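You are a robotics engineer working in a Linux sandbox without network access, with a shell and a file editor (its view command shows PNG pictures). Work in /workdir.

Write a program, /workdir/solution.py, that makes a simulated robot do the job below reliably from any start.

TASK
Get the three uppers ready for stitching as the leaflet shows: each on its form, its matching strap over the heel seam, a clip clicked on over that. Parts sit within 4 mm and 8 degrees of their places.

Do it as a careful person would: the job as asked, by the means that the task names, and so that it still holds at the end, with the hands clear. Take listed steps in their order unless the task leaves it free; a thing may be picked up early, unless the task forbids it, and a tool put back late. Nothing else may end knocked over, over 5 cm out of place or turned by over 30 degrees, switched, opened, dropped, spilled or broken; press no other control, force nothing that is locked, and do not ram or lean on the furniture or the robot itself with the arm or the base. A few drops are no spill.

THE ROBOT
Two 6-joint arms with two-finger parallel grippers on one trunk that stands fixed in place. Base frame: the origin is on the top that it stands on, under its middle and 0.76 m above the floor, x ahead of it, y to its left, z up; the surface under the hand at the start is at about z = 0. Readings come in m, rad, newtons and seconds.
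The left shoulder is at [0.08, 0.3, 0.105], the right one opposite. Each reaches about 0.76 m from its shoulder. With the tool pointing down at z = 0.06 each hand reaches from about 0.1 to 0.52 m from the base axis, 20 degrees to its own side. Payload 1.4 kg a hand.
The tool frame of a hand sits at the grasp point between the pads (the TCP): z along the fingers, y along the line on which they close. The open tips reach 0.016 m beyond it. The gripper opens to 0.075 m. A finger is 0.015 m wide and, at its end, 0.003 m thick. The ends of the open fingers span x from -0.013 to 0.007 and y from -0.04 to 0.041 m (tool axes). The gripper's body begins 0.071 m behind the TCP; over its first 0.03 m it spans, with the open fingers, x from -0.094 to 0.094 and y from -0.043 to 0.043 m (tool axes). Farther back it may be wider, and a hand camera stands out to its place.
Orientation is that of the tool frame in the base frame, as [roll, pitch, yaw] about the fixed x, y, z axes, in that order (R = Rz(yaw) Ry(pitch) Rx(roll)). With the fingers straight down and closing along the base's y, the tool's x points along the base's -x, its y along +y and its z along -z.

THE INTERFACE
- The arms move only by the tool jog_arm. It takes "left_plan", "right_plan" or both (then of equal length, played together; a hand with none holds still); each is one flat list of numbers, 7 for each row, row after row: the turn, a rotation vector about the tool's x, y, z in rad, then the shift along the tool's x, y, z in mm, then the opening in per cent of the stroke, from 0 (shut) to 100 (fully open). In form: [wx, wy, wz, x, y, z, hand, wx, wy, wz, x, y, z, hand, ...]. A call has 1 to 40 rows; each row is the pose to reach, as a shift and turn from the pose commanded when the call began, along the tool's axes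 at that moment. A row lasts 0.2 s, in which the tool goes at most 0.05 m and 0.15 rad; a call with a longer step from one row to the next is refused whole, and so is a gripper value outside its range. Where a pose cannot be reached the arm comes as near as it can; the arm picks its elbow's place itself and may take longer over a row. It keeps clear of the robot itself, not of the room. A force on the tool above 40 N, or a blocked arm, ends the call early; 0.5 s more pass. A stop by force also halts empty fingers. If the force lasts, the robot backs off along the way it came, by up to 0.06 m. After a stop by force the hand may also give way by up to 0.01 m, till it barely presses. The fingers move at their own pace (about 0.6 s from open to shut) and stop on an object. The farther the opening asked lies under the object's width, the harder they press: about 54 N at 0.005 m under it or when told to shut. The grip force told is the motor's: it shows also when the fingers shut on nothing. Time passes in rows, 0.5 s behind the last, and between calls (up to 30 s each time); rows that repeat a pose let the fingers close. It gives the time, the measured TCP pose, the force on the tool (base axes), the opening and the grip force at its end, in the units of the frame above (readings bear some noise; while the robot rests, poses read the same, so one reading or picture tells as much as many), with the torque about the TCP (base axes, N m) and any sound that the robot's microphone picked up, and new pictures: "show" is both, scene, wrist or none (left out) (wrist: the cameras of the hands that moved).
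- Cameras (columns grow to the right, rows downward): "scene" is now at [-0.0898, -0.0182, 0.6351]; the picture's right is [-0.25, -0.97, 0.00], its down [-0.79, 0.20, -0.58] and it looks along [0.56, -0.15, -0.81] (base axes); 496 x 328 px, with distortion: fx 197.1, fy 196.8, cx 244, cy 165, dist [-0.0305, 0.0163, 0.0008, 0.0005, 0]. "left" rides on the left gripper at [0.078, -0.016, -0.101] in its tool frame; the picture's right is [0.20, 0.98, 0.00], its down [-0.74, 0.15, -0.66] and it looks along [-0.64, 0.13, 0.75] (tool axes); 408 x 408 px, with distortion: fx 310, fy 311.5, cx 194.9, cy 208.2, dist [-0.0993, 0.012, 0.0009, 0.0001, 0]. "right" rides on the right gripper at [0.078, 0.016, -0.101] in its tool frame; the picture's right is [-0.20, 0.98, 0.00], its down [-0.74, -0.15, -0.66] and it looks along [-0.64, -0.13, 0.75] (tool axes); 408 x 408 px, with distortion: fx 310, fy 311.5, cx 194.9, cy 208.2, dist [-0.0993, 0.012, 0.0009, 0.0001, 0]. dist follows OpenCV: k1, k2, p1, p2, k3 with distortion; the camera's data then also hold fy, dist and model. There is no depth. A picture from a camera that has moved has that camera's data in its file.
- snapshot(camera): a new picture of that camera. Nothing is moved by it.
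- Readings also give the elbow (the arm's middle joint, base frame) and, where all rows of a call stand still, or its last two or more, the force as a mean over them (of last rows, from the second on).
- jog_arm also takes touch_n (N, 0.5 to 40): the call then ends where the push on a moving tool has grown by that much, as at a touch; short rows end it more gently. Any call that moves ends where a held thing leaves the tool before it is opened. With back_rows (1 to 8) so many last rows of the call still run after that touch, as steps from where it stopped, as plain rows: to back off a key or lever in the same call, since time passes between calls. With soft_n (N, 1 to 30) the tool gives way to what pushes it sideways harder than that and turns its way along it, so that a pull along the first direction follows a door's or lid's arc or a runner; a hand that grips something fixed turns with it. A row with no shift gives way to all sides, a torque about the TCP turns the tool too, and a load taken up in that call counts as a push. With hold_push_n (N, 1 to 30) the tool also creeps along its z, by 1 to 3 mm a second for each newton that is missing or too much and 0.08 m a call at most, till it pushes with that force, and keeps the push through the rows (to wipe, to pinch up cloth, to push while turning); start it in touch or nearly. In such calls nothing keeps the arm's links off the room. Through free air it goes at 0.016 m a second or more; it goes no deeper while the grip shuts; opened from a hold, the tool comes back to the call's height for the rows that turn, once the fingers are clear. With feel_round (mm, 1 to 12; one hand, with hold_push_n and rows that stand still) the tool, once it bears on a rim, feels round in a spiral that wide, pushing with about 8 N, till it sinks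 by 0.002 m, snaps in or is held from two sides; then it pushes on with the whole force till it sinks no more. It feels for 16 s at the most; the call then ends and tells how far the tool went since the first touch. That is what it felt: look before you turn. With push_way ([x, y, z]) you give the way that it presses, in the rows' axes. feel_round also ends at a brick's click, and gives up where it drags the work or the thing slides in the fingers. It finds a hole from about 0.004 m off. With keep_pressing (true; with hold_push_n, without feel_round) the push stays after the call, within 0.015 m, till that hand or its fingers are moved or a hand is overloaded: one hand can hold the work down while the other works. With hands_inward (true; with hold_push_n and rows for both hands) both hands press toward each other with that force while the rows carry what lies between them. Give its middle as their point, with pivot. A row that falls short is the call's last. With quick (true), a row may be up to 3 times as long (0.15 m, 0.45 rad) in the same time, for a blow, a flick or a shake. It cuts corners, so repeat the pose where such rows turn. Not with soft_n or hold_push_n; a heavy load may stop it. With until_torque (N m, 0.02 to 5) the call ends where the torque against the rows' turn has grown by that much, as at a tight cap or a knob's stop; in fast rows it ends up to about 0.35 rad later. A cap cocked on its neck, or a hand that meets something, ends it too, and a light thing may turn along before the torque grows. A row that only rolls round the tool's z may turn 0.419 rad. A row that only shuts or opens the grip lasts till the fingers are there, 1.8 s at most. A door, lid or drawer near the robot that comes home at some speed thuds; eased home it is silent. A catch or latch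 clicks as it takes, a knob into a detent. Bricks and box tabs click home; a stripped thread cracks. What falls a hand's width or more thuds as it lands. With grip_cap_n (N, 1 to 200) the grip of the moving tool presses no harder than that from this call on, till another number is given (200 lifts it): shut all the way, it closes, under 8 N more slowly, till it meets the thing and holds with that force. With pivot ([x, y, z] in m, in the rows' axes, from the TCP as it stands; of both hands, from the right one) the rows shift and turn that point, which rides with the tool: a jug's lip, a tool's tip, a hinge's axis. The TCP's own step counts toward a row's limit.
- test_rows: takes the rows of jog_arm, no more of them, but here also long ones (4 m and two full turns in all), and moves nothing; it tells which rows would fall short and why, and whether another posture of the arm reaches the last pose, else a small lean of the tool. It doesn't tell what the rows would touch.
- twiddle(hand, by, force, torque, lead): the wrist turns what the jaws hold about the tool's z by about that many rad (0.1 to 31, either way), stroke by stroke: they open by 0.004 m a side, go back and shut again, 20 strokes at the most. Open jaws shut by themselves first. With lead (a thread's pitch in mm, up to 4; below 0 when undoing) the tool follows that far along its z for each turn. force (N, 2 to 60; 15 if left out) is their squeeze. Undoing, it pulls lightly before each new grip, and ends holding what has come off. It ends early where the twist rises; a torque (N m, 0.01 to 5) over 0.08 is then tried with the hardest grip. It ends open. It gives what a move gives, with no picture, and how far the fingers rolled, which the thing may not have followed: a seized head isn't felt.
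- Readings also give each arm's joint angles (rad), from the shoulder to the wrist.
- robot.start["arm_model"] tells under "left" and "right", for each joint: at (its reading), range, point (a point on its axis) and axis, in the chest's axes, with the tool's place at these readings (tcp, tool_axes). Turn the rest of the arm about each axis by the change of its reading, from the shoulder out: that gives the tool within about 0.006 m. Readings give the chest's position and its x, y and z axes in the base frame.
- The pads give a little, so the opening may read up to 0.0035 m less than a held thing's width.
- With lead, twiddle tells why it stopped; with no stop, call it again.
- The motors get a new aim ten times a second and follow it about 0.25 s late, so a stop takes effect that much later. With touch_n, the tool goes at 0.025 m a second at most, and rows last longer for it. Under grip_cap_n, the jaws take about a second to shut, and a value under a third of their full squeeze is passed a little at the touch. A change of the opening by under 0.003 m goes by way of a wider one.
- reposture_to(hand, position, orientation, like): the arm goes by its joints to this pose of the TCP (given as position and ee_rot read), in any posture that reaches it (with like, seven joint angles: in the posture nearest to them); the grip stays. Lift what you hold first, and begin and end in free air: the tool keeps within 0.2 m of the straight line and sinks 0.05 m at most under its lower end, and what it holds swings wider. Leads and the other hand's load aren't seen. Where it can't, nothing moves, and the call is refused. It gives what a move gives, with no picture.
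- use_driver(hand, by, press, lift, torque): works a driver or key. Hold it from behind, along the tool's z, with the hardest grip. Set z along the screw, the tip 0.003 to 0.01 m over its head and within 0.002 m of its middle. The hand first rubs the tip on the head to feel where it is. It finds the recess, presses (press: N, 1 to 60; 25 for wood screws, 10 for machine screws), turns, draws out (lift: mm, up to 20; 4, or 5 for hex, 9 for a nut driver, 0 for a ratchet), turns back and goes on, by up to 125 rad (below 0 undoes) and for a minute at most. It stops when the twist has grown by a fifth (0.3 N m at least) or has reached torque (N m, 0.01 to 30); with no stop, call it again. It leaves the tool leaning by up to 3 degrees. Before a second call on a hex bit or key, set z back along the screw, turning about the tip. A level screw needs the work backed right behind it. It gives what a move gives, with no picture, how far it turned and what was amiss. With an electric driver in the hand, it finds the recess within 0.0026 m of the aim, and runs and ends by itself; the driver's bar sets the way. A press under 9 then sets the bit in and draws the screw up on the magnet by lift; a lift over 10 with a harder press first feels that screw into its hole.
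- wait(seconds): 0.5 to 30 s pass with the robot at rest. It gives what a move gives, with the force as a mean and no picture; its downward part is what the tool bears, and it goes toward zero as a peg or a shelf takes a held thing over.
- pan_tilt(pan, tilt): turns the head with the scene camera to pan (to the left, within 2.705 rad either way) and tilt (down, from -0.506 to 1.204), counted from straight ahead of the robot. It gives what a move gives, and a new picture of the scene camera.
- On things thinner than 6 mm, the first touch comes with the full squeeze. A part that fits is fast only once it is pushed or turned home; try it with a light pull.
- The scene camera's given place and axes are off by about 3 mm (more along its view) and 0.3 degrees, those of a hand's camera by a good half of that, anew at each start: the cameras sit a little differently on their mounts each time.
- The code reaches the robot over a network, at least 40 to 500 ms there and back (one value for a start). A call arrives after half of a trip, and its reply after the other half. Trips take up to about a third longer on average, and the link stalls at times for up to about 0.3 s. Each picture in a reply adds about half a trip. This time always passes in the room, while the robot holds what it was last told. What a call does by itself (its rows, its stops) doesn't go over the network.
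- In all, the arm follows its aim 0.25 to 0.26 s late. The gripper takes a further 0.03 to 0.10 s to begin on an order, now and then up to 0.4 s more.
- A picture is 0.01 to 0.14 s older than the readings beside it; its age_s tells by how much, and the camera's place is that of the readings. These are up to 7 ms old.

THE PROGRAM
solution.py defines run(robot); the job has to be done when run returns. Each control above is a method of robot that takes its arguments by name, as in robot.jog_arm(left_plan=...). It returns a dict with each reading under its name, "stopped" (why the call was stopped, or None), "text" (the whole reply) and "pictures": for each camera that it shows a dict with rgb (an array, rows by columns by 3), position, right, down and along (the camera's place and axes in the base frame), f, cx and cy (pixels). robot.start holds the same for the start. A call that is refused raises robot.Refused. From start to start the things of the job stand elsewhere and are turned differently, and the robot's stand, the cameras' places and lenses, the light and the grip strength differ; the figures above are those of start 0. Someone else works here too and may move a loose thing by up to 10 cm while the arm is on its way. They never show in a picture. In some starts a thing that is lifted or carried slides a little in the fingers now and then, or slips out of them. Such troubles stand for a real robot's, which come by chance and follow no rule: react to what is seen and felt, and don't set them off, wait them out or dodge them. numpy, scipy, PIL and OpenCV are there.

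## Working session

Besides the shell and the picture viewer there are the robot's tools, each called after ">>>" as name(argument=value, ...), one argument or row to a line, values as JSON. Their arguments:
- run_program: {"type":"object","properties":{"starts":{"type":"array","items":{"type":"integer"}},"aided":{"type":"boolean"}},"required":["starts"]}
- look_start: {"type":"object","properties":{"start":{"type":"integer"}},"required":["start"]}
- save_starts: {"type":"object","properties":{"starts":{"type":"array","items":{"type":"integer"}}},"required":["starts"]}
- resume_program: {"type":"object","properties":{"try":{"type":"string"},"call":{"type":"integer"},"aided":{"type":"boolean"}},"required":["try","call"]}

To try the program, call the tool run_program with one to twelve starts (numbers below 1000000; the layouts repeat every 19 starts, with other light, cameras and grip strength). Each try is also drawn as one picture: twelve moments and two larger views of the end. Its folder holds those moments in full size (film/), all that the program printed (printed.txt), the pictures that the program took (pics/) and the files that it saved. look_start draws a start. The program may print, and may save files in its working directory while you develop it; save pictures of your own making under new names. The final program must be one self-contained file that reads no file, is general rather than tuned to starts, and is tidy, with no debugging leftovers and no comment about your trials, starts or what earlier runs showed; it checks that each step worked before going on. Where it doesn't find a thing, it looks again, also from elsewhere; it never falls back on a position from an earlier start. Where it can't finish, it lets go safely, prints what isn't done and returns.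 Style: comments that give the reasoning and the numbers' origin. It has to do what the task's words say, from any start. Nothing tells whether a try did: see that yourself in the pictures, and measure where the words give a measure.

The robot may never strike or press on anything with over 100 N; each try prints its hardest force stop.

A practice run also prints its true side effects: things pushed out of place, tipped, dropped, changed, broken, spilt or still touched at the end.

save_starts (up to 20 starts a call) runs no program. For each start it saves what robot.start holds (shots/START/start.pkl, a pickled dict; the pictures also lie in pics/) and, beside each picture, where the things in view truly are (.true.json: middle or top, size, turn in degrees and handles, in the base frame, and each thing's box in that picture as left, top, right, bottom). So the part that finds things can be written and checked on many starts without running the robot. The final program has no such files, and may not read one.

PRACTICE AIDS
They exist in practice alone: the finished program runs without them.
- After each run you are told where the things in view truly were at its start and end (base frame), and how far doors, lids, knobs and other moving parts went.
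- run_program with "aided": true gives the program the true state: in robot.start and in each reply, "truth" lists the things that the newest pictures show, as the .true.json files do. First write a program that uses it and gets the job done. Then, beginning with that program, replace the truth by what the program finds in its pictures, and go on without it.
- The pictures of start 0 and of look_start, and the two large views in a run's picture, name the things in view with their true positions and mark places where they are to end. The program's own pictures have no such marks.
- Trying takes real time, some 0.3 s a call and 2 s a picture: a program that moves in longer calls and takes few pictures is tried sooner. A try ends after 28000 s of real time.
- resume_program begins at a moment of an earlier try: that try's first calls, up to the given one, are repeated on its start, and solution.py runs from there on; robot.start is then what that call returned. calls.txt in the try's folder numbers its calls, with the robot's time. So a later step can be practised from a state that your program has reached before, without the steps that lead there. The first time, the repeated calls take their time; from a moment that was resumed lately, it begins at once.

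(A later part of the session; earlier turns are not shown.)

```bash
cd /workdir; cat src/p8_watch.py src/p9_job.py
```

```text
# --------------------------------------------------------------------------------- watching

ALONG = np.outer(np.arange(-20, 21) * MM, [1, 0, 0])  # how far along its edge a hanging part is looked for


def middle(part):
    return moved(part.pose(), (part.mesh.points.min(0) + part.mesh.points.max(0)) / 2)


class Watch:
    """Keeps the belief true with the hands' cameras."""

    def __init__(self, cell):
        self.cell, self.right = cell, cell.arms["right"]
        self.sweeps = Counter()

    def calibrate(self):
        """Views of the bolted board from several sides reveal the right arm's errors."""
        cell, arm, board = self.cell, self.right, self.cell.board
        board.loosen(spread(4, 4, 0.1, 0.05, 0.05, 0.5))
        arm.opening, seen = STROKE, 0
        for yaw, x, y in [(90, 0, -0.05), (130, 0.06, -0.04), (175, 0.06, -0.06), (60, -0.12, -0.05),
                          (5, -0.05, -0.05), (50, 0.02, -0.1)]:
            arm.travel(board.pose() @ shift(x, y, 0.13) @ pointing(yaw, 12))
            cell.snap(arm)
            poses = [board.pose() @ turn(Z, angle * DEG) for angle in range(-9, 10, 3)]
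            seen += (seen and not cell.look(arm, board, again=True)
                     or cell.search(cell.view, arm.camera, board, [Guess(None, None, poses, grid_of(0.04, 0.04))]))
        if seen < 3:
            board.lose()
            raise Trouble("the hand's camera does not see the board")

    def guesses(self, part, spot, loose=True):
        """How a part may rest near a spot: in a place that it fits or, if `loose`, level or leaning on something."""
        guesses = [Guess(place.base, place.footing, [place.rest], ALONG if place.footing is ON_EDGE else np.zeros((1, 3)))
                   for place in berths(self.cell, part) if np.linalg.norm(place.pose()[:3, 3] - spot) < 0.05]
        if not loose:
            return guesses
        big = part.kind in (None, UPPER_KIND)
        height = float(Relief(self.cell.others(part)).under(spot))
        centred = shift(*-(part.mesh.points.min(0) + part.mesh.points.max(0)) / 2)

        def poses(height, tilts):
            return [resting(part, shift(*spot) @ turn(Z, yaw * DEG) @ turn(Y, tilt * DEG) @ rest @ centred, height)
                    for rest in (part.kind.rests if part.kind else [np.eye(4)])
                    for yaw in np.arange(0, 360, 7.5 if big else 15) for tilt in tilts]

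        shifts = grid_of(0.06, 0.06) if big else grid_of(0.018, 0.018)
        guesses += [Guess(None, ON_TABLE if big else FALLEN, poses(level, [0]), shifts) for level in {0., height}]
        return guesses + ([Guess(None, ASTRAY, poses(height, [-15, 15]), shifts)] if part.kind else [])

    def refind(self, arm, part):
        """Search the last picture round where a part was."""
        # One picture is not enough to tell a fallen strap or clip from the things round it.
        guesses = self.guesses(part, middle(part), loose=part.sigma is not ON_EDGE)
        if not self.cell.search(self.cell.view, arm.camera, part, guesses):
            part.lose()
            raise Trouble(f"the {part.name} is not where it was")

    def locate(self, arm, part):
        """Make sure in a new picture where a part is that the hand is about to take, and what it rests on."""
        expected, things = part.pose(), [thing for thing in part.lineage()[::-1] if thing is not self.cell.board]
        for thing in things:
            thing.loosen()
        missing = self.cell.look(arm, *things)
        for thing in things:
            if thing in missing:
                self.refind(arm, thing)
        if any(apart(expected, part.pose()) > [0.025, 15 * DEG]):
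            raise Trouble(f"the {part.name} has moved")

    def check_hold(self, arm, base=None):
        """See how the held part sits in the fingers, and where the thing is that it goes on."""
        cell, part = self.cell, arm.held
        bases = [] if base in (None, cell.board) else [base]
        for thing in [part] + bases:
            thing.loosen()
        missing = cell.look(arm, part, *bases, lenient=True)
        if part in missing:  # it slides down between the pads and swings about them
            poses = [shift(z=0.01) @ turn(Y, angle * DEG) @ shift(z=-0.01) @ part.local() for angle in range(-30, 31, 6)]
            slides = np.outer(np.arange(-0.6, 0.1, 0.02) * np.ptp(part.mesh.points[:, 2]), [0, 0, 1])
            if not cell.search(cell.view, arm.camera, part, [Guess(arm.tool, part.sigma, poses, slides)]):
                raise Trouble(f"the {part.name} is not seen in the fingers")
        part.sigma = part.kind.slip
        if base in missing and bases:
            self.refind(arm, base)
            raise Trouble(f"the {base.name} has moved")

    def inspect(self, upper):
        """Look at an upper on its form and at what hangs on its heel; if in doubt, from other sides too."""
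        cell, arm, seat = self.cell, self.right, seat_of(self.cell, upper)
        things = doubtful = [upper] + cell.riders(upper)
        # From the side a strap stands out against the background; from a little behind, the form's tag shows too.
        for yaws in [(20, 160, 90), (160, 20, 90), (65, 115, 90)]:
            if doubtful and arm.gaze((seat.pose() @ HOOK[upper.paint])[:3, 3], 0.17, heading(seat.pose()) / DEG + np.array(yaws)):
                for thing in doubtful:
                    thing.loosen(LET_GO)
                missing = cell.look(arm, *doubtful)
                doubtful = [thing for thing in doubtful if thing in missing]
        for rider in things[1:]:
            rider.sigma = ON_EDGE
        if seat.holds(upper):
            upper.put(cell.board, levelled(upper.local(), BOARD_TOP * MM), ON_FORM)
        for thing in doubtful:
            self.refind(arm, thing)

    def survey_holder(self):
        """See which way the holder faces and which strap hangs where, from more sides if the fingers hide one."""
        cell, arm, holder = self.cell, self.right, self.cell.holder
        views = [holder.pose() @ turn(Z, side * DEG) @ shift(-0.04, 0, 0.12) @ pointing(0, 10) for side in range(-150, 180, 60)]
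        arm.opening = STROKE
        for T in sorted(views, key=lambda T: -arm.margin(arm.within_reach(T)))[:3]:
            straps = [strap for strap in cell.straps.values() if strap.anchor is None and strap.lost_at is None]
            if straps:
                arm.travel(T)
                cell.look(arm)
                self.refind(arm, holder)
            for strap in straps:
                cell.search(cell.view, arm.camera, strap, [Guess(holder, ON_EDGE, STRAP_SLOTS, ALONG)])

    def identify(self, part, spot, yaws):
        """Search two close pictures round a spot; the second looks across what the first has shown."""
        cell, arm = self.cell, self.right
        for _ in range(2):
            part.parent = part.anchor = None
            if not arm.gaze(spot, 0.25 if part.kind in (None, UPPER_KIND) else 0.165, yaws):
                return False
            cell.look(arm)
            if not cell.search(cell.view, arm.camera, part, self.guesses(part, spot)):
                return False
            spot = middle(part)
            x, y = np.linalg.svd((moved(part.pose(), part.mesh.points) - spot)[:, :2], full_matrices=False)[2][0]
            yaws = np.arctan2(y, x) / DEG + np.array([70, -70, 110, -110, 40, -40, 140, -140])
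        return True

    def sweep(self, part):
        """Go over the table with the right hand's camera, outward from where the part was; each time from another side."""
        cell, arm, tried = self.cell, self.right, []
        aside = (0, 60, -60)[self.sweeps[part] % 3]
        self.sweeps[part] += 1
        origin = (cell.board.pose() if part.lost_at is None else part.lost_at)[:3, 3] * [1, 1, 0]
        for point in [origin] + sorted(bench(cell, 0.14), key=lambda point: np.linalg.norm(point - origin)):
            x, y, _ = point - SHOULDER["right"]
            yaws = np.arctan2(y, x) / DEG + np.array([aside, 0, 45, -45, 90, -90])
            if arm.gaze(point, 0.27, yaws):
                cell.look(arm)
                blobs = cell.blobs(cell.view, arm.camera, part, 24 if part.kind in (None, UPPER_KIND) else 6)
                for spot in [spot for spot in blobs if all(np.linalg.norm(spot - other) > 0.025 for other in tried)][:2]:
                    tried.append(spot)
                    if self.identify(part, spot, yaws):
                        return
        raise Trouble(f"the {part.name} is nowhere to be seen")

    def seek(self, part):
        """Find a part that is not known, or the thing that it rests on."""
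        part = part.lineage()[-1]
        if part.kind in (None, UPPER_KIND):
            self.cell.find(part)
        elif part.lost_at is None:
            self.survey_holder()
        if not part.known():
            self.sweep(part)


# ---------------------------------------------------------------------------------- the job

class Job:
    TRIES = 16  # searches and moves that one step may take, stops on the way and failed ones included

    def __init__(self, robot):
        self.cell = Cell(robot)
        self.watch = Watch(self.cell)
        self.calibrated = self.reviewed = False
        self.fast = set()  # the clips that have clicked on
        self.failed = {part: [] for part in self.cell.things}  # grips that did not work out
        self.fumbles = 0  # troubles since the held part was taken

    # -- taking and putting

    def take(self, arm, part, grip):
        cell, kind = self.cell, part.kind

        def goal(height=0.):
            T = part.pose() @ grip.pose
            return up(T, height + min(Planner(cell, part).lift(T, grip), kind.give))

        for other in set(cell.arms.values()) - {arm}:
            other.park()
        arm.opening = grip.opening
        arm.travel(goal(kind.hovers[0]))
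        self.watch.locate(arm, part)
        self.failed[part].append(grip)  # till it has worked
        arm.settle(arm.within_reach(goal(kind.hovers[1])), 1.5 * MM)
        self.watch.locate(arm, part)
        left = arm.lower(goal(), kind.hovers[1] / 4, 9 * MM)
        if left > kind.hovers[1] / 4:
            raise Trouble(f"the fingers met something {left / MM:.0f} mm before the {part.name}")
        if kind is UPPER_KIND:
            self.watch.locate(arm, part)
        arm.settle(goal(), 1.5 * MM if kind is UPPER_KIND else 0.9 * MM)
        arm.grip(0)
        if abs(arm.width / grip.span - 1) > 0.3:
            width = arm.width
            arm.grip(grip.opening)
            raise Trouble(f"the fingers closed to {width / MM:.1f} mm on the {part.name}")
        # The pads centre the part and turn it flat against them; how far a slanted one rolls is uncertain.
        origin = Place(part.parent, part.local(), part.sigma)
        error = gap(arm.tool.pose(), part.pose() @ grip.pose) * [1, 0, 1, 0, 1, 0]
        roll = apart(grip.pose, grip.hold)[1] * np.array([0, 0.03, 0, 0.8, 0, 0.2])
        arm.held, arm.grasp, self.fumbles = part, grip, 0
        part.put(arm.tool, step(error) @ inverse(grip.hold), np.hypot(kind.slip, roll))
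        if not self.lift_off(arm, origin.base):
            self.let_go(arm, origin)
            self.watch.inspect(origin.base)
            raise Trouble(f"the {origin.base.name} came along with the {part.name}")
        self.fast.discard(part)
        self.watch.check_hold(arm)
        self.failed[part].pop()

    def lift_off(self, arm, base):
        """Raise the held part and tell whether it came free.  If a heel comes along, both go down again."""
        start, height = arm.tool.pose(), arm.held.kind.approach[0][0]
        if base and base.kind is UPPER_KIND:
            arm.draw_up(0.027, base.pose()[:3, 1])  # 5 mm more than a strap's short leg
            base.loosen()
            if base in self.cell.look(arm, base):
                arm.lower(start, 3 * MM)
                return False
            height -= 0.027
        arm.rise(height)
        return True

    def put(self, arm, place):
        cell, part, kind = self.cell, arm.held, arm.held.kind
        pressed, clicks = kind is CLIP_KIND and place.base in cell.uppers.values(), cell.clicks

        def goal(height=0., back=0.):
            return up(place.pose() @ shift(y=-back) @ place.release @ inverse(part.local()), height)

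        arm.travel(goal(*kind.approach[0]))
        if place.base:  # the table is found by touch alone
            self.watch.check_hold(arm, place.base)
            for offsets in kind.approach[1:]:
                arm.settle(arm.within_reach(goal(*offsets)), 0.8 * MM)
                self.watch.check_hold(arm, place.base)
            arm.settle(goal(*kind.approach[-1]), 0.8 * MM)
        lift = Planner(cell, part).lift(goal(), arm.grasp)
        if lift > kind.fall or arm.margin(goal()) < -JOINT_MARGIN:
            raise Trouble(f"the {part.name} has slid too far in the fingers")
        if pressed:  # a clip clicks at about 5 N; it gets up to 16
            arm.lower(goal(-4 * MM), kind.stride, 18 * MM)
            home = cell.clicks > clicks
        else:  # the others fall the last bit
            home = arm.lower(goal(max(lift, 0.5 * MM)), kind.stride) < 6 * MM or not place.base
        if not home and self.lift_off(arm, place.base):  # what holds against a pull is home too
            raise Trouble(f"the {part.name} did not go home")
        if pressed:
            self.fast.add(part)
        self.let_go(arm, place)

    def let_go(self, arm, place):
        part, arm.held = arm.held, None
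        part.put(place.base, place.rest, place.footing)
        arm.grip(arm.grasp.opening)
        arm.rise(0.05 if part.kind is UPPER_KIND else 0.03)

    def put_away(self, arm):
        """Free the hand: hang the part up or, if it keeps giving trouble, set it on the table as it is held."""
        cell, part = self.cell, arm.held
        places = spots(cell, part, part.kind.rests + [part.pose() @ shift(*inverse(part.pose())[:3, 3])])
        self.put(arm, Planner(cell, part).next_move(places + (perches(cell, part) if self.fumbles < 3 else []))[2])

    # -- the steps

    def goals(self, part, upper):
        if part is upper:
            return [seat_of(self.cell, upper)]
        # An upper may sit 1.5 mm to one side on its form.  The strap goes halfway between its seam and the
        # form's middle, and the clip halfway between the seam and the strap, so that each is close to both.
        hook = HOOK[upper.paint]
        if part.kind is STRAP_KIND:
            return [Place(upper, hook @ shift(gap(upper.local() @ hook, SEAT[upper.paint] @ hook)[X] / 2), ON_EDGE)]
        seat = hook @ shift(*gap(hook, self.cell.straps[upper.paint].local())[:2] / 2) @ CLIP_SEAT
        return [Place(upper, seat @ turn(Z, way), ON_EDGE) for way in (0, np.pi)]

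    def advance(self, part, upper):
        """Do what is due next to get the part to its place with this upper."""
        self.reviewed = False
        arm = next((arm for arm in self.cell.arms.values() if arm.held), None)
        if arm and (arm.held is not part or self.fumbles >= 3):
            self.put_away(arm)
        elif not part.known():
            self.watch.seek(part)
        else:
            goals = self.goals(part, upper)
            if not arm:
                arm, grip, _ = Planner(self.cell, part).next_move(goals, self.failed[part])
                self.take(arm, part, grip)
            place = Planner(self.cell, part).next_move(goals)[2]
            self.put(arm, place)
            if any(place is goal for goal in goals):
                self.watch.inspect(upper)

    def prepare(self):
        cell = self.cell
        cell.find(cell.board, cell.holder, *cell.uppers.values())
        if not cell.board.known():
            raise Trouble("the head's camera does not see the board")
        self.watch.calibrate()
        self.calibrated = True

    def review(self):
        for upper in self.cell.uppers.values():
            self.watch.inspect(upper)
        self.reviewed = True

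    def open_steps(self):
        """What is left to do, in the leaflet's order: a text and an action for each step."""
        cell = self.cell
        if not self.calibrated:
            yield "finding the board", self.prepare
        if not cell.holder.known():
            yield "finding the holder", functools.partial(self.watch.seek, cell.holder)
        for paint in (BLACK, BLUE, RED):  # black first: that clears the table beside the board
            upper = cell.uppers[paint]
            if not seat_of(cell, upper).holds(upper):
                yield f"the {upper.name} on its form", functools.partial(self.advance, upper, upper)
        bare = [upper for upper in cell.uppers.values() if not self.fast & set(cell.riders(upper))]
        for upper in bare:  # red first: its strap may need a stop on a free heel
            strap = cell.straps[upper.paint]
            if not Place(upper, HOOK[upper.paint], ON_EDGE).holds(strap):
                yield f"the {strap.name} over its seam", functools.partial(self.advance, strap, upper)
        for upper in bare:
            free = [clip for clip in cell.clips if clip not in self.fast or clip.parent not in cell.uppers.values()]
            clip = max(free, key=lambda clip: clip.parent is not cell.holder)  # one that is on its way comes first
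            yield f"a clip on the {upper.name}", functools.partial(self.advance, clip, upper)
        if not self.reviewed:
            yield "the last look at all three", self.review

    def attempt(self, action):
        """Run an action; after trouble, draw the hands up."""
        try:
            action()
        except Trouble as trouble:
            print(f"Trouble: {trouble}.")
            self.fumbles += 1
            for arm in self.cell.arms.values():
                if arm.tool.pose()[2, 3] < 0.11:
                    with contextlib.suppress(Trouble):
                        arm.rise(0.04)

    def work(self):
        tries = Counter()
        for text, action in iter(lambda: next(self.open_steps(), None), None):
            tries[text] += 1
            if tries[text] > self.TRIES:
                return
            self.attempt(action)

    def finish(self):
        for arm in self.cell.arms.values():
            for _ in range(5):
                if arm.held:
                    self.attempt(functools.partial(self.put_away, arm))
            self.attempt(arm.park)
        left = [text for text, _ in self.open_steps()]
        print(f"Not done: {'; '.join(left)}." if left else "All three uppers are ready for stitching.")


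def run(robot):
    job = Job(robot)
    try:
        job.work()
    finally:
        job.finish()
```

```bash
cd /workdir; cat mv2.py mv.py fall.py drop.py dbg.py build.py
```

```text
from mv import *
import sys,itertools
from multiprocessing import Pool
class Sight:
    def __init__(self, view, eye, part, depth, paint):
        self.view, self.back, self.part, self.depth = view, inverse(eye), part, cv2.erode(depth, np.ones((3, 3)))
        blind = cv2.dilate((paint == FINGER).astype(np.uint8), np.ones((5, 5)))
        alike = cv2.dilate((paint == part.paint).astype(np.uint8), np.ones((5, 5)))
        own = ramp(view.maps[part.paint], 0.4, 0.7)
        self.votes = {part.paint: np.minimum(2 * own - 1, 1 - alike) * (1 - blind), TAN: (2 * ramp(view.maps[TAN], .4, .7) - 1) * (1 - blind)}
    def sample(self, points, paint):
        u, v = np.moveaxis(np.clip(self.view.pixel(points) + 0.5, 0, self.view.size - 1).astype(int), -1, 0)
        votes = self.votes[paint][v, u] * self.view.shows(points)
        return np.where(self.depth[v, u] < points[..., 2] - 0.012, np.maximum(votes, 0), votes)
    def support(self, centre, attitudes, shifts, pitch):
        """mm² by attitude and shift"""
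        mesh = self.part.mesh; mid = shift(*-(mesh.points.min(0) + mesh.points.max(0)) / 2)
        here = moved(self.back, centre); R = np.linalg.norm(moved(mid, mesh.points), axis=1).max() + pitch
        across = np.linalg.svd(here[None])[2][1:]
        a = np.arange(-R, R, pitch); grid = np.stack(np.meshgrid(a, a), -1).reshape(-1, 2); grid = grid[np.hypot(*grid.T) < R] @ across + here
        paints = np.array([cast([(mesh, self.back @ shift(*centre) @ T @ mid)], grid / grid[:, 2:])[1] for T in attitudes])
        points = grid + (shifts @ self.back[:3, :3].T)[:, None]
        return sum((paints == p).astype(np.float32) @ self.sample(points, p).astype(np.float32).T for p in np.unique(mesh.paint)) * (pitch / MM) ** 2
def cube(reach, pitch):
    a = np.arange(-reach, reach + pitch / 2, pitch); return np.stack(np.meshgrid(a, a, a), -1).reshape(-1, 3)
ATT = [turn(Z, yaw * DEG) @ turn(Y, tip * DEG) @ turn(Z, roll * DEG) for yaw in range(0, 360, 15) for tip in (0, 25, 50, 70, 90, 110, 135, 160) for roll in range(0, 360 if tip else 1, 45)]
TW = [step(np.r_[0, 0, 0, w]) for w in cube(1, 1)]
def solve(sights, part, spot, floor):
    mesh = part.mesh; mid = shift(*-(mesh.points.min(0) + mesh.points.max(0)) / 2)
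    pts = spot + cube(0.03, 0.003)
    blur = sum(s.sample(moved(s.back, pts), part.paint) for s in sights).reshape(21, 21, 21)
    from scipy.ndimage import gaussian_filter
    centre = pts[gaussian_filter(np.maximum(blur, 0), 1.5).argmax()]
    def rate(centre, att, shifts, pitch):
        sc = sum(s.support(centre, att, shifts, pitch) for s in sights) / len(sights)
        return sc
    shifts = cube(0.015, 0.003); sc = rate(centre, ATT, shifts, 1.5 * MM); out = []
    order = np.argsort(-sc.max(1)); picks = []
    for k in order:
        if all(apart(ATT[k], ATT[j])[1] > 35 * DEG for j in picks): picks.append(k)
        if len(picks) == 6: break
    for k in picks:
        A, c = ATT[k], centre + shifts[sc[k].argmax()]
        for ang, pitch in [(10, 1.2 * MM), (7, 0.9 * MM), (4, 0.6 * MM)]:
            att = [A @ step(np.r_[0, 0, 0, w * [1, 1, 2] * ang * DEG * .7]) for w in cube(1, 1)]; sh = cube(2 * pitch, pitch)
            s2 = rate(c, att, sh, MM); i, j = np.unravel_index(s2.argmax(), s2.shape); A, c = att[i], c + sh[j]
        out.append((float(s2.max()), shift(*c) @ A @ mid))
    return sorted(out, key=lambda o: -o[0])
def load_s(n):
    s=samples()[n]; z=np.load(f'cache/s{n}.npz'); sights=[]
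    for i,k in enumerate(s['views']):
        cell,view,cam,(part,)=restore(s['run'],k); sights.append(Sight(view,z[f'eye{i}'],part,z[f'depth{i}'].astype(np.float32),z[f'paint{i}'])); sights[-1].cam=cam
    return s,cell,part,sights
def one(n):
    s,cell,part,sights=load_s(n); t=s['truth']; t0=time.time()
    out=solve(sights[1:],part,np.array(s['aim']),None); mid=(part.mesh.points.min(0)+part.mesh.points.max(0))/2
    T=out[0][1]; e=(moved(T,mid)-t['centre'])*1e3; tilt=np.arccos(T[2,2])/DEG
    nxt=next(((v,apart(T,U)[1]/DEG) for v,U in out if min(apart(T@turn(Z,w),U)[1] for w in ((0,np.pi) if part.kind is CLIP_KIND else (0,)))>30*DEG),(0,0))
    bad=np.linalg.norm(e)>4 or abs(tilt-t['tilt'])>12
    return n,out,f"{n} {part.name[:4]} {out[0][0]:.0f} next {nxt[0]:.0f}@{nxt[1]:.0f} e {e} tilt {tilt:.0f}/{t['tilt']} {time.time()-t0:.0f}s"+(' BAD' if bad else '')
if __name__=='__main__':
    ns=[int(a) for a in sys.argv[1:]] or range(len(samples()))
    with Pool(2) as p: R=p.map(one,ns,1)
    pickle.dump(R,open('cache/res.pkl','wb'))
    for r in R: print(r[2])
from fall import *
import time
def expected(cell, view, camera, parts):
    grid = np.stack(np.meshgrid(*[np.arange(1, size, 3) for size in view.size]), -1)
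    back = inverse(camera.pose())
    depth, paint, _ = cast([(part.mesh, back @ part.pose()) for part in parts], view.rays(grid))
    return [cv2.resize(m.reshape(grid.shape[:2]).astype(np.float32), tuple(view.size), interpolation=cv2.INTER_NEAREST) for m in (depth, paint)]
def prep(s):
    out=[]
    for n in s['views']:
        cell,view,cam,(part,)=restore(s['run'],n)
        depth,paint=expected(cell,view,cam,cell.others(part)+cam.blinds+[cell.shade])
        out.append(dict(rgb=view.rgb.astype(np.uint8),depth=depth.astype(np.float16),paint=paint.astype(np.uint8),eye=cam.pose()))
    return out
if __name__=='__main__':
    t=time.time(); s=samples()[11]; P=prep(s); print(time.time()-t)
    # colours of tan, wood and lining
    for n in (11,12,13,28,35,40,51,58,59,5):
        s=samples()[n]; cell,view,cam,(part,)=restore(s['run'],s['views'][1]); t=s['truth']
        image = cv2.GaussianBlur(view.rgb, (0, 0), 0.6); some = image[::3, ::3].reshape(-1, 3) + 1
        grey = (some.mean(1) > np.median(some.mean(1))) & (some.max(1) < 1.45 * some.min(1)); image /= np.median(some[grey], 0)
        r, g, b = np.moveaxis(np.log(image + 0.06), 2, 0); depth,paint=expected(cell,view,cam,cell.others(part)+cam.blinds)
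        c=np.array(t['centre']); d=turn(Z,t['yaw']*DEG)[:3,1]; o=[]
        for w in (-1,1):
            u,v=view.pixel(moved(inverse(cam.pose()),c+w*0.012*d-[0,0,.003])).round().astype(int); o+=[np.array([(r-g)[v,u],(g-b)[v,u],g[v,u]]).round(2)]
        for p in (WOOD,UNSURE):
            m=cv2.erode((paint==p).astype(np.uint8),np.ones((7,7)))>0
            if m.sum()>50: o+=['W' if p==WOOD else 'U',np.median(np.stack([r-g,g-b,g],-1)[m],0).round(2)]
        np.set_printoptions(precision=2); print(n,*o)
"""The dataset of fallen parts."""
from off import *
import glob
def samples():
    out=[]
    for f in sorted(glob.glob('/workdir/runs/0[12][09]_start*/samples.pkl')):
        S=pickle.load(open(f,'rb'))
        for k,s in enumerate(S): out.append(dict(s,run=f.split('/')[3],before=[np.array(t['truth']['centre']) for t in S[:k] if t['truth']]))
    return out
def cut(view,cam,point,half=55,k=2,T=None,part=None):
    im=cv2.resize((255*(view.rgb/255)**0.75).astype(np.uint8),None,fx=k,fy=k,interpolation=cv2.INTER_CUBIC); back=inverse(cam.pose())
    if T is not None:
        P=moved(back@T,part.mesh.points); f=np.linalg.det(P[part.mesh.faces])<0; a,b=part.mesh.sides.T
        for e in part.mesh.edges[f[a]!=f[b]]:
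            u=np.round(((view.pixel(P[e])+.5)*k-.5)*16).astype(int); cv2.line(im,tuple(u[0]),tuple(u[1]),(0,255,0),1,cv2.LINE_AA,4)
    c=np.clip(view.pixel(moved(back,point)),half,view.size-half).astype(int)
    return im[(c[1]-half)*k:(c[1]+half)*k,(c[0]-half)*k:(c[0]+half)*k][::-1,::-1].copy()
def sheet(ims,c,name='a'):
    ims=list(ims)+[ims[0]*0]*(-len(ims)%c)
    Image.fromarray(np.vstack([np.hstack(ims[i:i+c]) for i in range(0,len(ims),c)])).save(f'/workdir/v/{name}.png')
if __name__=='__main__':
    ims=[]
    for n,s in enumerate(samples()):
        t=s['truth']; cell,view,cam,_=restore(s['run'],s['views'][min(1,len(s['views'])-1)])
        im=cv2.resize(cut(view,cam,np.array(t['centre']) if t else s['aim'],60),(160,160),interpolation=cv2.INTER_AREA)
        cv2.putText(im,f"{n} v{len(s['views'])} "+(f"t{t['tilt']} {np.linalg.norm((t['centre']-s['drop'])[:2])*1e3:.0f}" if t else 'none'),(2,12),0,.45,(255,255,0),1); ims.append(im)
    sheet(ims,10)
# ---- development only: lets carried small parts go at a random moment
_RNG = np.random.default_rng(int(_tm.time() * 1e3) % 2**31)
_DROPS = {}
_KINDS, _SHARE = (STRAP_KIND, CLIP_KIND), 0.75
@_wrap(Job, 'put')
def _(old, self, arm, place):
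    part = arm.held
    if part not in _DROPS and part.kind in _KINDS:
        _DROPS[part] = _RNG.random() if _RNG.random() < _SHARE else None
    old(self, arm, place)
@_wrap(Cell, 'call')
def _(old, self, control, **k):
    for s, arm in self.arms.items():
        if s + '_plan' in k and _DROPS.get(arm.held) is not None and len(k[s + '_plan']) > 28:
            rows = np.reshape(k[s + '_plan'], (-1, 7)); n = int(np.clip((_DROPS[arm.held] * 1.3 - 0.1) * len(rows), 0, len(rows) - 1)); _DROPS[arm.held] = None
            rows = np.vstack([rows[:n + 1], rows[n], rows[n], rows[n], rows[n], rows[n]]); rows[n:n + 3, 6] = 100 * arm.grasp.opening / STROKE
            k[s + '_plan'] = rows.ravel().tolist(); print('FORCED drop', arm.held.name, 'row', n)
    return old(self, control, **k)
@_wrap(Job, 'open_steps')
def _(old, self):
    for text, action in old(self):
        if text not in _SKIP: yield text, action
_SKIP, _TRIED = set(), Counter()
def _work(self):
    for text, action in iter(lambda: next(self.open_steps(), None), None):
        _TRIED[text] += 1
        if _TRIED[text] > 12: print('Not done GIVEN UP', text); _SKIP.add(text); _TRIED[text] = 0
        else: self.attempt(action)
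        if len(_SKIP) > 1: return
Job.work = _work
# ---- development only
import pickle as _pk, time as _tm, traceback as _tb
np.set_printoptions(precision=1, suppress=True, linewidth=200)
_LOG, _N, _U = [], [0], np.array([1e3, 1e3, 1e3, 57.3, 57.3, 57.3])
_F = open('trace.txt', 'w')
def _t(*a): print(*a, file=_F, flush=True)
_PARTS, _STATES = [], {}
def gname(part, g):
    z, x, y = g.hold[:3, 2], g.hold[:3, 0], g.hold[:3, 1]
    if part.kind is UPPER_KIND:
        z, x = g.pose[:3, 2], g.pose[:3, 0]
        return f'{"h" if x[1]<0 else "t"}{np.arcsin(-np.sign(x[1])*z[1])/DEG:.0f}'+(f's{np.arcsin(z[0])/DEG:.0f}' if abs(z[0])>.01 else '')
    yaw = np.arctan2(-y[0], y[1]); z = turn(Z, -yaw)[:3, :3] @ z; d = gap(g.hold, g.pose)[3:]/DEG
    return f'{"AWBV"[round(yaw/DEG/90)%4]}{np.arctan2(z[0], -z[2])/DEG:.0f}' + (f'r{d[2]:.0f}s{d[0]:.0f}' if g.opening-g.span < .01399 or abs(d).max() > 1 else '') + ('low' if moved(g.hold, [1.4*MM, 0, .011])[2] < (-.01 if part.kind is STRAP_KIND else 0) else '')
def _wrap(cls, name):
    def deco(f):
        old = getattr(cls, name); setattr(cls, name, lambda self, *a, **k: f(old, self, *a, **k))
    return deco
@_wrap(Part, '__init__')
def _(old, self, *a, **k): old(self, *a, **k); _PARTS.append(self)
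def _ix(p): return None if p is None else _PARTS.index(p)
def _state(self, camera, subjects):
    _N[0] += 1
    _STATES[_N[0]] = dict(x=self.belief.x.copy(), P=self.belief.P.astype(np.float32), parts=[(_ix(p.parent), p.anchor, p.sigma) for p in _PARTS], call=len(_LOG),
        arms={s: (a.tool.joints, a.width, _ix(a.held)) for s, a in self.arms.items()}, camera=_ix(camera), subjects=[_ix(p) for p in subjects])
_IN = [None]
@_wrap(Cell, 'fit')
def _(old, self, view, camera, subjects, start=None):
    f = old(self, view, camera, subjects, start)
    if _IN[0] is not None: _IN[0].append(f'{f.matched[subjects[0]]}/{f.shown[subjects[0]]}'); return f
    _state(self, camera, subjects)
    _t(f'  fit{_N[0]} c{len(_LOG)}', ' '.join(f'{p.name}:{f.matched[p]}/{f.shown[p]}' for p in subjects), 'cam', gap(camera.pose(), camera.pose(f.x))*_U)
    return f
@_wrap(Cell, 'search')
def _(old, self, view, camera, part, guesses):
    _state(self, camera, [part]); _IN[0] = []; t = _tm.process_time()
    try: ok = old(self, view, camera, part, guesses)
    finally: fits, _IN[0] = _IN[0], None
    _t(f'  search{_N[0]} c{len(_LOG)} {part.name} {ok} {_tm.process_time()-t:.0f}s', *fits, *([part.parent and part.parent.name, gap(np.eye(4), part.pose())*_U, 'sig', part.sigma[2]*1e3] if ok else []))
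    return ok
def _pack(r):
    r = dict(r)
    if r.get('pictures'): r['pictures'] = {n: dict(p, rgb=cv2.imencode('.png', p['rgb'])[1]) for n, p in r['pictures'].items()}
    return r
@_wrap(Cell, 'call')
def _(old, self, control, **k):
    r = old(self, control, **k); _LOG.append((control, k, _pack(r)))
    odd = [l for l in r['text'].split('\n') if not l.startswith(('left_', 'right_', 'chest', 'head', 'time', 'right joints', 'left joints'))]
    if control == 'jog_arm':
        s = 'right' if 'right_plan' in k else 'left'; a = self.arms[s]
        _t(f'c{len(_LOG)} t{r["time"]:.0f} {s[0]} n{len(k[s+"_plan"])//7}', a.tool.pose()[:3, 3]*1e3, 'F', a.force, f'w{a.width*1e3:.1f}', *odd)
    elif odd and control != 'snapshot': _t(control, *odd)
    return r
@_wrap(Cell, '__init__')
def _(old, self, robot): old(self, robot); globals()['_CELL'] = self
@_wrap(Job, 'take')
def _(old, self, arm, part, g):
    print('take', part.name, arm.side, gname(part, g), 'from', part.parent and part.parent.name, gap(np.eye(4), part.pose())*_U)
    old(self, arm, part, g)
@_wrap(Job, 'put')
def _(old, self, arm, place):
    print('put', arm.held.name, 'on', place.base and place.base.name, gap(np.eye(4), place.pose())*_U, 'tilt', round(np.arcsin(place.release[0, 2])/DEG)); old(self, arm, place)
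@_wrap(Job, 'let_go')
def _(old, self, arm, place):
    print('let go', arm.held.name, 'off', gap(place.pose() @ place.release, arm.held.pose())*_U); old(self, arm, place)
@_wrap(Watch, 'check_hold')
def _(old, self, arm, base=None):
    old(self, arm, base); print('hold', arm.held.name, gap(inverse(arm.grasp.hold), arm.held.local())*_U)
@_wrap(Watch, 'inspect')
def _(old, self, upper):
    old(self, upper)
    print('inspect', upper.name, gap(SEAT[upper.paint], upper.local())*_U if upper.parent else 'astray', *[x for r in self.cell.riders(upper) for x in (r.name, gap(HOOK[upper.paint], r.local())*_U)])
_print0 = print
def print(*a, **k):
    if 'file' in k: _print0(*a, **k)
    else: _print0('##', *a, file=_F, flush=True)
_run0 = run
def run(robot):
    t = _tm.process_time()
    try: _run0(robot)
    except Exception: _print0(_tb.format_exc().strip().split('\n')[-1]); print('\n'.join(l for l in _tb.format_exc().split('\n') if '^^' not in l and '~~' not in l)[-900:])
    _print0(*[l.strip()[3:].replace('Trouble: the ', '')[:70] for l in open('trace.txt') if l.startswith(('## Trouble', '## Not', '## All'))][-6:], sep=' | ')
    for p in _CELL.things:
        if p.known(): _t('END', p.name, p.pose()[:3, 3]*1e3, round(heading(p.pose())/DEG, 1), p.parent and p.parent.name)
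    _t('arm', _CELL.belief.x[_CELL.arms['right'].tool.slots][12:]/DEG)
    print('calls', len(_LOG), 'cpu', round(_tm.process_time()-t), 'time', _CELL.reply['time'])
    _pk.dump((_pack(robot.start), _LOG), open('log.pkl', 'wb')); _pk.dump(_STATES, open('states.pkl', 'wb'))
import glob,sys
src=''.join(open(f).read() for f in sorted(glob.glob('/workdir/src/p*.py')))
open('/workdir/main.py','w').write(src.rstrip()+'\n')
open('/workdir/solution.py','w').write(src.rstrip()+'\n'+''.join('\n\n'+open(f).read() for f in sys.argv[1:]))
import dis,builtins,types,importlib
sys.path.insert(0,'/workdir'); M=importlib.import_module('main'); used=set()
def walk(c):
    for i in dis.get_instructions(c):
        if i.opname in('LOAD_GLOBAL','LOAD_NAME','LOAD_ATTR'): used.add(i.argval)
        if i.opname=='LOAD_GLOBAL' and not hasattr(M,i.argval) and not hasattr(builtins,i.argval): print('UNDEFINED',i.argval,c.co_name)
    for k in c.co_consts:
        if isinstance(k,types.CodeType): walk(k)
walk(compile(src,'main','exec'))
un=[n for n in vars(M) if not n.startswith('__') and n not in used and n!='run']+[n for c in vars(M).values() if isinstance(c,type) and c.__module__=='main' for n in vars(c) if not n.startswith('_') and n not in used]
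if un: print('unused',un)
```

```bash
cd /workdir; cat off.py ed.py collect.py ev.sh ev2.sh mvshow.py; cat dry.py | head -80
```

```text
"""Restore the state before a fit of a run: cell, view, camera, subjects = restore(run, n)."""
import pickle,numpy as np,cv2,types
import main as M
from main import *
from PIL import Image
from mont import mont,save
np.set_printoptions(precision=1, suppress=True, linewidth=200)
U=np.array([1e3,1e3,1e3,57.3,57.3,57.3])
PARTS=[]
_p=Part.__init__
def _pi(s,*a,**k): _p(s,*a,**k); PARTS.append(s)
Part.__init__=_pi
_c={}
def load(run):
    if run not in _c: _c[run]=(pickle.load(open(f'/workdir/runs/{run}/log.pkl','rb')),pickle.load(open(f'/workdir/runs/{run}/states.pkl','rb')))
    return _c[run]
def restore(run,n):
    (start,log),states=load(run); st=states[n]; PARTS.clear()
    cell=Cell(types.SimpleNamespace(start=start))
    cell.belief.x=st['x'].copy(); cell.belief.P=st['P'].astype(float)
    for p,(par,anc,sig) in zip(PARTS,st['parts']): p.parent=None if par is None else PARTS[par]; p.anchor=anc; p.sigma=next((s for s in (ON_EDGE,ON_FORM,ON_TABLE,FALLEN,ASTRAY) if (s==sig).all()),sig)
    for s,(j,w,h) in st['arms'].items():
        a=cell.arms[s]; a.tool.joints=j; a.width=w; a.held=None if h is None else PARTS[h]; a.fingers.mesh=fingers_mesh(w); a.reading=chain(s,j)[-1]
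    cam=PARTS[st['camera']]; name=cam.name.split()[0].replace('head','scene')
    pic=next(r['pictures'][name] for _,_,r in log[:st['call']][::-1] if name in (r.get('pictures') or {}))
    pic=dict(pic,rgb=cv2.imdecode(pic['rgb'],1)); cell.shade.mesh=POLE+cell.arms['right'].outline(1)+cell.arms['left'].outline(1)
    view=cell.view=cell.overview(pic) if name=='scene' else View(pic)
    return cell,view,cam,[PARTS[k] for k in st['subjects']]
def draw(fit,k=2,gamma=0.75,r=13):
    v = fit.view; im = cv2.resize((255*(v.rgb/255)**gamma).astype(np.uint8), None, fx=k, fy=k, interpolation=cv2.INTER_CUBIC)
    for part, o in zip(fit.subjects, fit.outlines):
        T = inverse(fit.camera.pose(fit.x)) @ part.pose(fit.x); uv = v.pixel(moved(T, o.points)); e = abs(o.misses(T)[0])
        for u, m, c, s in zip(uv, e, o.clear, o.sure):
            cv2.circle(im, tuple(np.round(((u+.5)*k-.5)*16).astype(int)), r, (0, 255, 0) if c > 0.3 and m < 1 else (255, 0, 255) if s else (0,255,255), -1, cv2.LINE_AA, 4)
    return im[::-1, ::-1].copy() if 'head' not in fit.camera.name else im
def crop(fit,part,k=5,half=70,**kw):
    im=draw(fit,k,**kw); T=inverse(fit.camera.pose(fit.x))@part.pose(fit.x)
    c=fit.view.size-1-fit.view.pixel(moved(T,part.mesh.points.mean(0))); c=np.clip(c,half,fit.view.size-half).astype(int)
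    return im[(c[1]-half)*k:(c[1]+half)*k,(c[0]-half)*k:(c[0]+half)*k]

def render(cell,view,cam,parts=None,k=2):
    """The picture with the believed outlines."""
    im=cv2.resize((255*(view.rgb/255)**0.75).astype(np.uint8),None,fx=k,fy=k,interpolation=cv2.INTER_CUBIC)
    things=[t for t in cell.things+cam.blinds if t.known()]; items=[(t.mesh,inverse(cam.pose())@t.pose()) for t in things]
    for n,t in enumerate(things):
        if t in cam.blinds or (parts and t not in parts): continue
        for u in Outline(view,items,n).found: cv2.circle(im,tuple(np.round(((u+.5)*k-.5)*16).astype(int)),12,(0,255,0),-1,cv2.LINE_AA,4)
    return im[::-1,::-1].copy() if 'head' not in cam.name else im
if __name__=='__main__':
    import sys
    ims=[]
    for n in sys.argv[2:]:
        cell,view,cam,subs=restore(sys.argv[1],int(n))
        im=draw(cell.fit(view,cam,subs),r=11) if all(s.known() for s in subs) else render(cell,view,cam)
        im=cv2.resize(im,None,fx=.75,fy=.75,interpolation=cv2.INTER_AREA); cv2.putText(im,n,(5,20),0,.6,(255,255,0),2); ims.append(cv2.copyMakeBorder(im,0,612-im.shape[0],0,max(612-im.shape[1],0),0)[:,:612])
    c=min(3,len(ims)); ims+=[ims[0]*0]*(-len(ims)%c)
    Image.fromarray(np.vstack([np.hstack(ims[i:i+c]) for i in range(0,len(ims),c)])).save('/workdir/v/a.png')
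def sub(f,a,b):
    import glob
    f=glob.glob(f'/workdir/src/{f}_*.py')[0]; s=open(f).read(); assert s.count(a)==1,(f,a,s.count(a)); open(f,'w').write(s.replace(a,b))
# ---- development only: lets small parts go on the way and takes pictures of where they land
_RNG = np.random.default_rng(int(_tm.time() * 1e3) % 2**31)
_SAMPLES = []
def _things(): return _LOG[-1][2].get('truth') or []
def _shot(cell, arm, part):
    cell.look(arm); _state(cell, arm.camera, [part]); t = _things()
    return _N[0], [x for x in (t['things'] if isinstance(t, dict) else t) if part.name.split()[-1] in x['name'] and (part.kind is CLIP_KIND or part.name.split()[0] in x['name'])]
def _collect(self):
    cell, arm, tries = self.cell, self.cell.arms['right'], 0
    for text, action in iter(lambda: next(self.open_steps(), None), None):
        tries += 1
        if 'strap' in text or tries > 20: break
        self.attempt(action)
    self.watch.survey_holder(); seen = []
    for part, paint in zip([*cell.straps.values(), *cell.clips], [*cell.uppers] * 2):
        try:
            upper = cell.uppers[paint]; hook = upper.pose() @ HOOK[paint]
            _, grip, _ = Planner(cell, part).next_move([Place(cell.uppers[BLACK], HOOK[BLACK] @ turn(Z, w), ON_EDGE) for w in (0, np.pi)])
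            self.take(arm, part, grip)
            for _ in range(200):
                u = _RNG.random(); x, y = _RNG.uniform(-0.12, 0.2), _RNG.uniform(-0.165, -0.02) if u < 0.5 else _RNG.uniform(-0.175, -0.125)
                p = moved(cell.board.pose(), (x, y, 0)) if u < 0.88 else moved(cell.holder.pose(), (*_RNG.uniform(-0.06, 0.06, 2), 0))
                z = 0.125 if part.kind is STRAP_KIND else 0.105
                A, B = [shift(p[0], p[1] + d, z) @ pointing(_yaw, 8) for _yaw in [_RNG.choice([-90, -90, 90, -70, 70, -45, 0])] for d in (-0.06, 0.04)]
                if min(arm.margin(A), arm.margin(B)) > 0 and np.linalg.norm((p - SHOULDER['right'])[:2]) > 0.115 and all(np.linalg.norm(p[:2] - q[:2]) > 0.07 for q in seen): break
            arm.travel(A); v = _RNG.choice([0.07, 0.12, 0.2]); n = int(0.1 / v / 0.2) + 1
            way = gap(arm.tool.pose(), B); rows = [[*way[3:] * min(k / n, 1), *way[:3] / MM * min(k / n, 1), 0 if k < max(n // 2, 1) else 100 * grip.opening / STROKE] for k in range(1, n + 3)]
            arm.held = None; arm.opening = grip.opening; cell.call('jog_arm', right_plan=[float(a) for r in rows for a in r]); part.lose()
            radial = lambda q: np.arctan2(*(q - SHOULDER['right'])[1::-1]) / DEG
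            views = []; near = lambda ts, q: min((t for t in ts if all(np.linalg.norm(np.array(t['centre']) - s) > .004 for s in seen + [c.pose()[:3, 3] for c in cell.clips if c.known()])), key=lambda t: np.linalg.norm(t['centre'] - q), default=None)
            if arm.gaze(p, 0.3, radial(p) + np.array([90, -90, 60, -60, 0]), -15): views.append(_shot(cell, arm, part))
            t = views and near(views[0][1], p); q = np.array(t['centre']) if t else p + [0, 0, 0.02]; aim = q + _RNG.normal(0, 0.005, 3)
            for yaws, lean in [((90, -90, 60, -60, 0), -20), ((100, 80, 60), 5), ((0, 20, -20), 5), ((-100, -80, -60), 5)]:
                if arm.gaze(aim, 0.21, radial(aim) + np.array(yaws), lean): views.append(_shot(cell, arm, part))
            t = near([x for _, ts in views for x in ts], q)
            if t: seen.append(np.array(t['centre']))
            _SAMPLES.append(dict(part=part.name, index=cell.things.index(part), drop=p, speed=v, truth=t, views=[n for n, _ in views], aim=aim)); print('SAMPLE', part.name, p * 1e3, t)
        except Trouble as e:
            print('Trouble:', e); arm.held = None; part.lose(); arm.grip(STROKE); arm.rise(0.05)
    _pk.dump(_SAMPLES, open('samples.pkl', 'wb'))
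Job.work = _collect
Job.finish = lambda self: None
#!/bin/bash
# events of a run prefix: ev.sh 013
for d in runs/$1_start*; do echo "== $d $(grep '## calls' $d/trace.txt)"; grep -n "## Trouble\|## Not\|Error\|stopped\|short\|heard: [^s]\|reach" $d/trace.txt | cut -c1-${2:-150} | head -${3:-8}; done
#!/bin/bash
# recovery story of a run
awk '/FORCED|left the fingers/{on=1} on' runs/$1/trace.txt | grep "^## \(take\|put\|Trouble\|FORCED\|Not\|let\|insp\)\|search" | sed 's/  */ /g; s/## //; s/Trouble: the/!/; s/from where it is to its place//' | uniq -c | sed 's/^ *1 //' | cut -c1-${2:-170}
from mv2 import *
R={r[0]:r[1] for r in pickle.load(open('cache/res.pkl','rb'))}; ims=[]
for n in map(int,sys.argv[1:]):
    s,cell,part,sights=load_s(n); row=[]
    for g in sights[1:]:
        im=cut(g.view,g.cam,np.array(s['truth']['centre']),50,2,R[n][0][1],part); cv2.putText(im,str(n),(2,12),0,.45,(255,255,0),1)
        c=np.clip(g.view.pixel(moved(g.back,s['truth']['centre'])),50,358).astype(int); v=g.votes[part.paint][c[1]-50:c[1]+50,c[0]-50:c[0]+50][::-1,::-1]
        row+=[im,np.repeat(cv2.resize((v*127+128).astype(np.uint8),(200,200))[...,None],3,2)]
    ims+=row+[row[0]*0]*(8-len(row))
sheet(ims,8)
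"""Dry run with an ideal arm and no vision: checks logic, reach and routes."""
import sys,pickle,json,glob,time,numpy as np
import main as M
from main import *
np.set_printoptions(precision=0,suppress=True,linewidth=200)
def gname(part, g):
    z, x, y = g.hold[:3, 2], g.hold[:3, 0], g.hold[:3, 1]
    if part.kind is UPPER_KIND:
        z, x = g.pose[:3, 2], g.pose[:3, 0]
        return f'{"h" if x[1]<0 else "t"}{np.arcsin(-np.sign(x[1])*z[1])/DEG:.0f}'+(f's{np.arcsin(z[0])/DEG:.0f}' if abs(z[0])>.01 else '')
    yaw = np.arctan2(-y[0], y[1]); z = turn(Z, -yaw)[:3, :3] @ z; d = gap(g.hold, g.pose)[3:]/DEG
    return f'{"AWBV"[round(yaw/DEG/90)%4]}{np.arctan2(z[0], -z[2])/DEG:.0f}' + (f'r{d[2]:.0f}s{d[0]:.0f}' if g.opening-g.span < .01399 or abs(d).max() > 1 else '') + ('low' if moved(g.hold, [1.4*MM, 0, .011])[2] < (-.01 if part.kind is STRAP_KIND else 0) else '')
def truth(n):
    d={}
    for f in glob.glob(f'/workdir/shots/{n}/pics/*.true.json'):
        for t in json.load(open(f))['things']: d[t['name']]=t
    return d
EXTRA={1:dict(centre=[.255,-.675],yaw=-55),6:dict(centre=[.24,-.62],yaw=-90),11:dict(centre=[.059,-.611],yaw=-122),18:dict(centre=[.266,-.609],yaw=-76)}
class R:
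    class Refused(Exception): pass
    def __init__(s,n):
        s.start=pickle.load(open(f'/workdir/shots/{n}/start.pkl','rb')); s.r={k:v for k,v in s.start.items() if k!='pictures'}; s.rows=0; s.calls=0; s.worst=[]; s.out=[]
    def pan_tilt(s,**k): return dict(s.r,pictures={'scene':None})
    def snapshot(s,camera): return {'pictures':{camera:None}}
    def jog_arm(s,**k):
        side='right' if 'right_plan' in k else 'left'; rows=np.reshape(k[side+'_plan'],(-1,7)); arm=s.cell.arms[side]; T0=P=arm.reading; s.calls+=1
        assert len(rows)<=40
        for r in rows:
            T=T0@step(np.r_[r[3:6]*MM,r[:3]]); d=apart(P,T); P=T; s.rows+=1
            if d[0]>0.05 or d[1]>0.15: raise s.Refused(f'step {d*1e3}')
            m=joint_margin(solve_joints(side,T))
            if m<-0.001: s.out.append(f'unreachable row {T[:3,3]*1e3} {m:.3f}')
            if len(rows)>10:
                pts=moved(T,np.vstack([BODY[::2],arm.fingers.mesh.points]+([moved(arm.held.local(),arm.held.mesh.points[::10])] if arm.held else [])))
                B=s.cell.obstacles(arm.held); c=np.array([clearance(pts,[b]) for b in B]); s.worst.append((c.min(),f'c{s.calls} box{np.unravel_index(c.argmin(),c.shape)[0]} {T[:3,3]*1e3}'))
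        s.r[side+'_position']=T[:3,3]; s.r[side+'_ee_rot']=Rotation.from_matrix(T[:3,:3]).as_euler('xyz')
        o=rows[-1,6]/100*0.075
        s.r[side+'_grip_width']=o if o>0 else s.span
        s.r['heard']='snap' if arm.held and arm.held.kind is CLIP_KIND and 0.06<arm.held.pose()[2,3]<0.073 and len(rows)==1 else None
        return dict(s.r,stopped=None)
def setup(n):
    t=truth(n); r=R(n); job=Job(r); cell=r.cell=job.cell
    if 'strap holder' not in t: t['strap holder']=EXTRA[n]
    if 'red moulded upper' not in t: t['red moulded upper']=dict(centre=[.42,-.6],yaw=-170)
    def P(k): return shift(*t[k]['centre'][:2])@turn(Z,t[k]['yaw']*DEG)
    L=np.array(t['leaflet']['centre'][:2]); bx=0.34 if L[0]>0.57 else 0.29; by=min((-0.229,-0.28,-0.33,-0.38),key=lambda y:abs(y-(L[1]-0.012)))
    def find(*parts):
        for p in parts:
            p.put(None,shift(bx,by)@turn(Z,-90*DEG) if p is cell.board else P('strap holder') if p is cell.holder else P(NAMES[p.paint]+' moulded upper'),ON_TABLE)
        for a in cell.arms.values(): a.park()
    cell.find=find; cell.snap=lambda arm:setattr(cell,'view',None); cell.look=lambda arm,*w,**k:(setattr(cell,'view',None),[])[1]
    def search(view,camera,part,guesses):
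        if part.kind is STRAP_KIND: part.put(cell.holder,STRAP_SLOTS[[BLACK,BLUE,RED].index(part.paint)],ON_EDGE)
        return True
    cell.search=search; job.watch.refind=lambda *a:None
    take,put=job.take,job.put
    name=gname
    def tk(arm,part,g):
        r.span=g.span; l=Planner(cell,part).lift(part.pose()@g.pose,g)
        r.out.append(f'{part.name[:3]}{part.name.split()[-1][0].upper()}{"L" if arm.side=="left" else ""} {name(part,g)}'+(f'^{l*1e3:.0f}' if l>.0005 else '')); take(arm,part,g)
    def pt(arm,p):
        part=arm.held; l=Planner(cell,part).lift(p.pose()@p.release@inverse(part.local()),arm.grasp)
        if l>.0005: r.out[-1]+=f'v{l*1e3:.0f}'
        if p.cost or p.base is cell.holder: r.out[-1]+=f'>{p.base.name[:5] if p.base else p.pose()[:2,3]*1e3}'+(f'/{np.arcsin(p.release[0,2])/DEG:.0f}' if p.release[0,2] else '')
        put(arm,p)
    job.take,job.put=tk,pt
    M.print=lambda *a,**k: r.out.append(a[0]) if not a[0].startswith('All') else None
    return r,job,cell
def dry(n):
    r,job,cell=setup(n); t0=time.time(); job.work(); job.finish()
    w=sorted(r.worst)[0]
    print(n,f'{time.time()-t0:.0f}s c{r.calls} r{r.rows} clr {w[0]*1e3:.0f}',' | '.join(r.out[:16]),flush=True)
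if __name__=='__main__':
    for n in sys.argv[1:] or range(19): dry(int(n))
```

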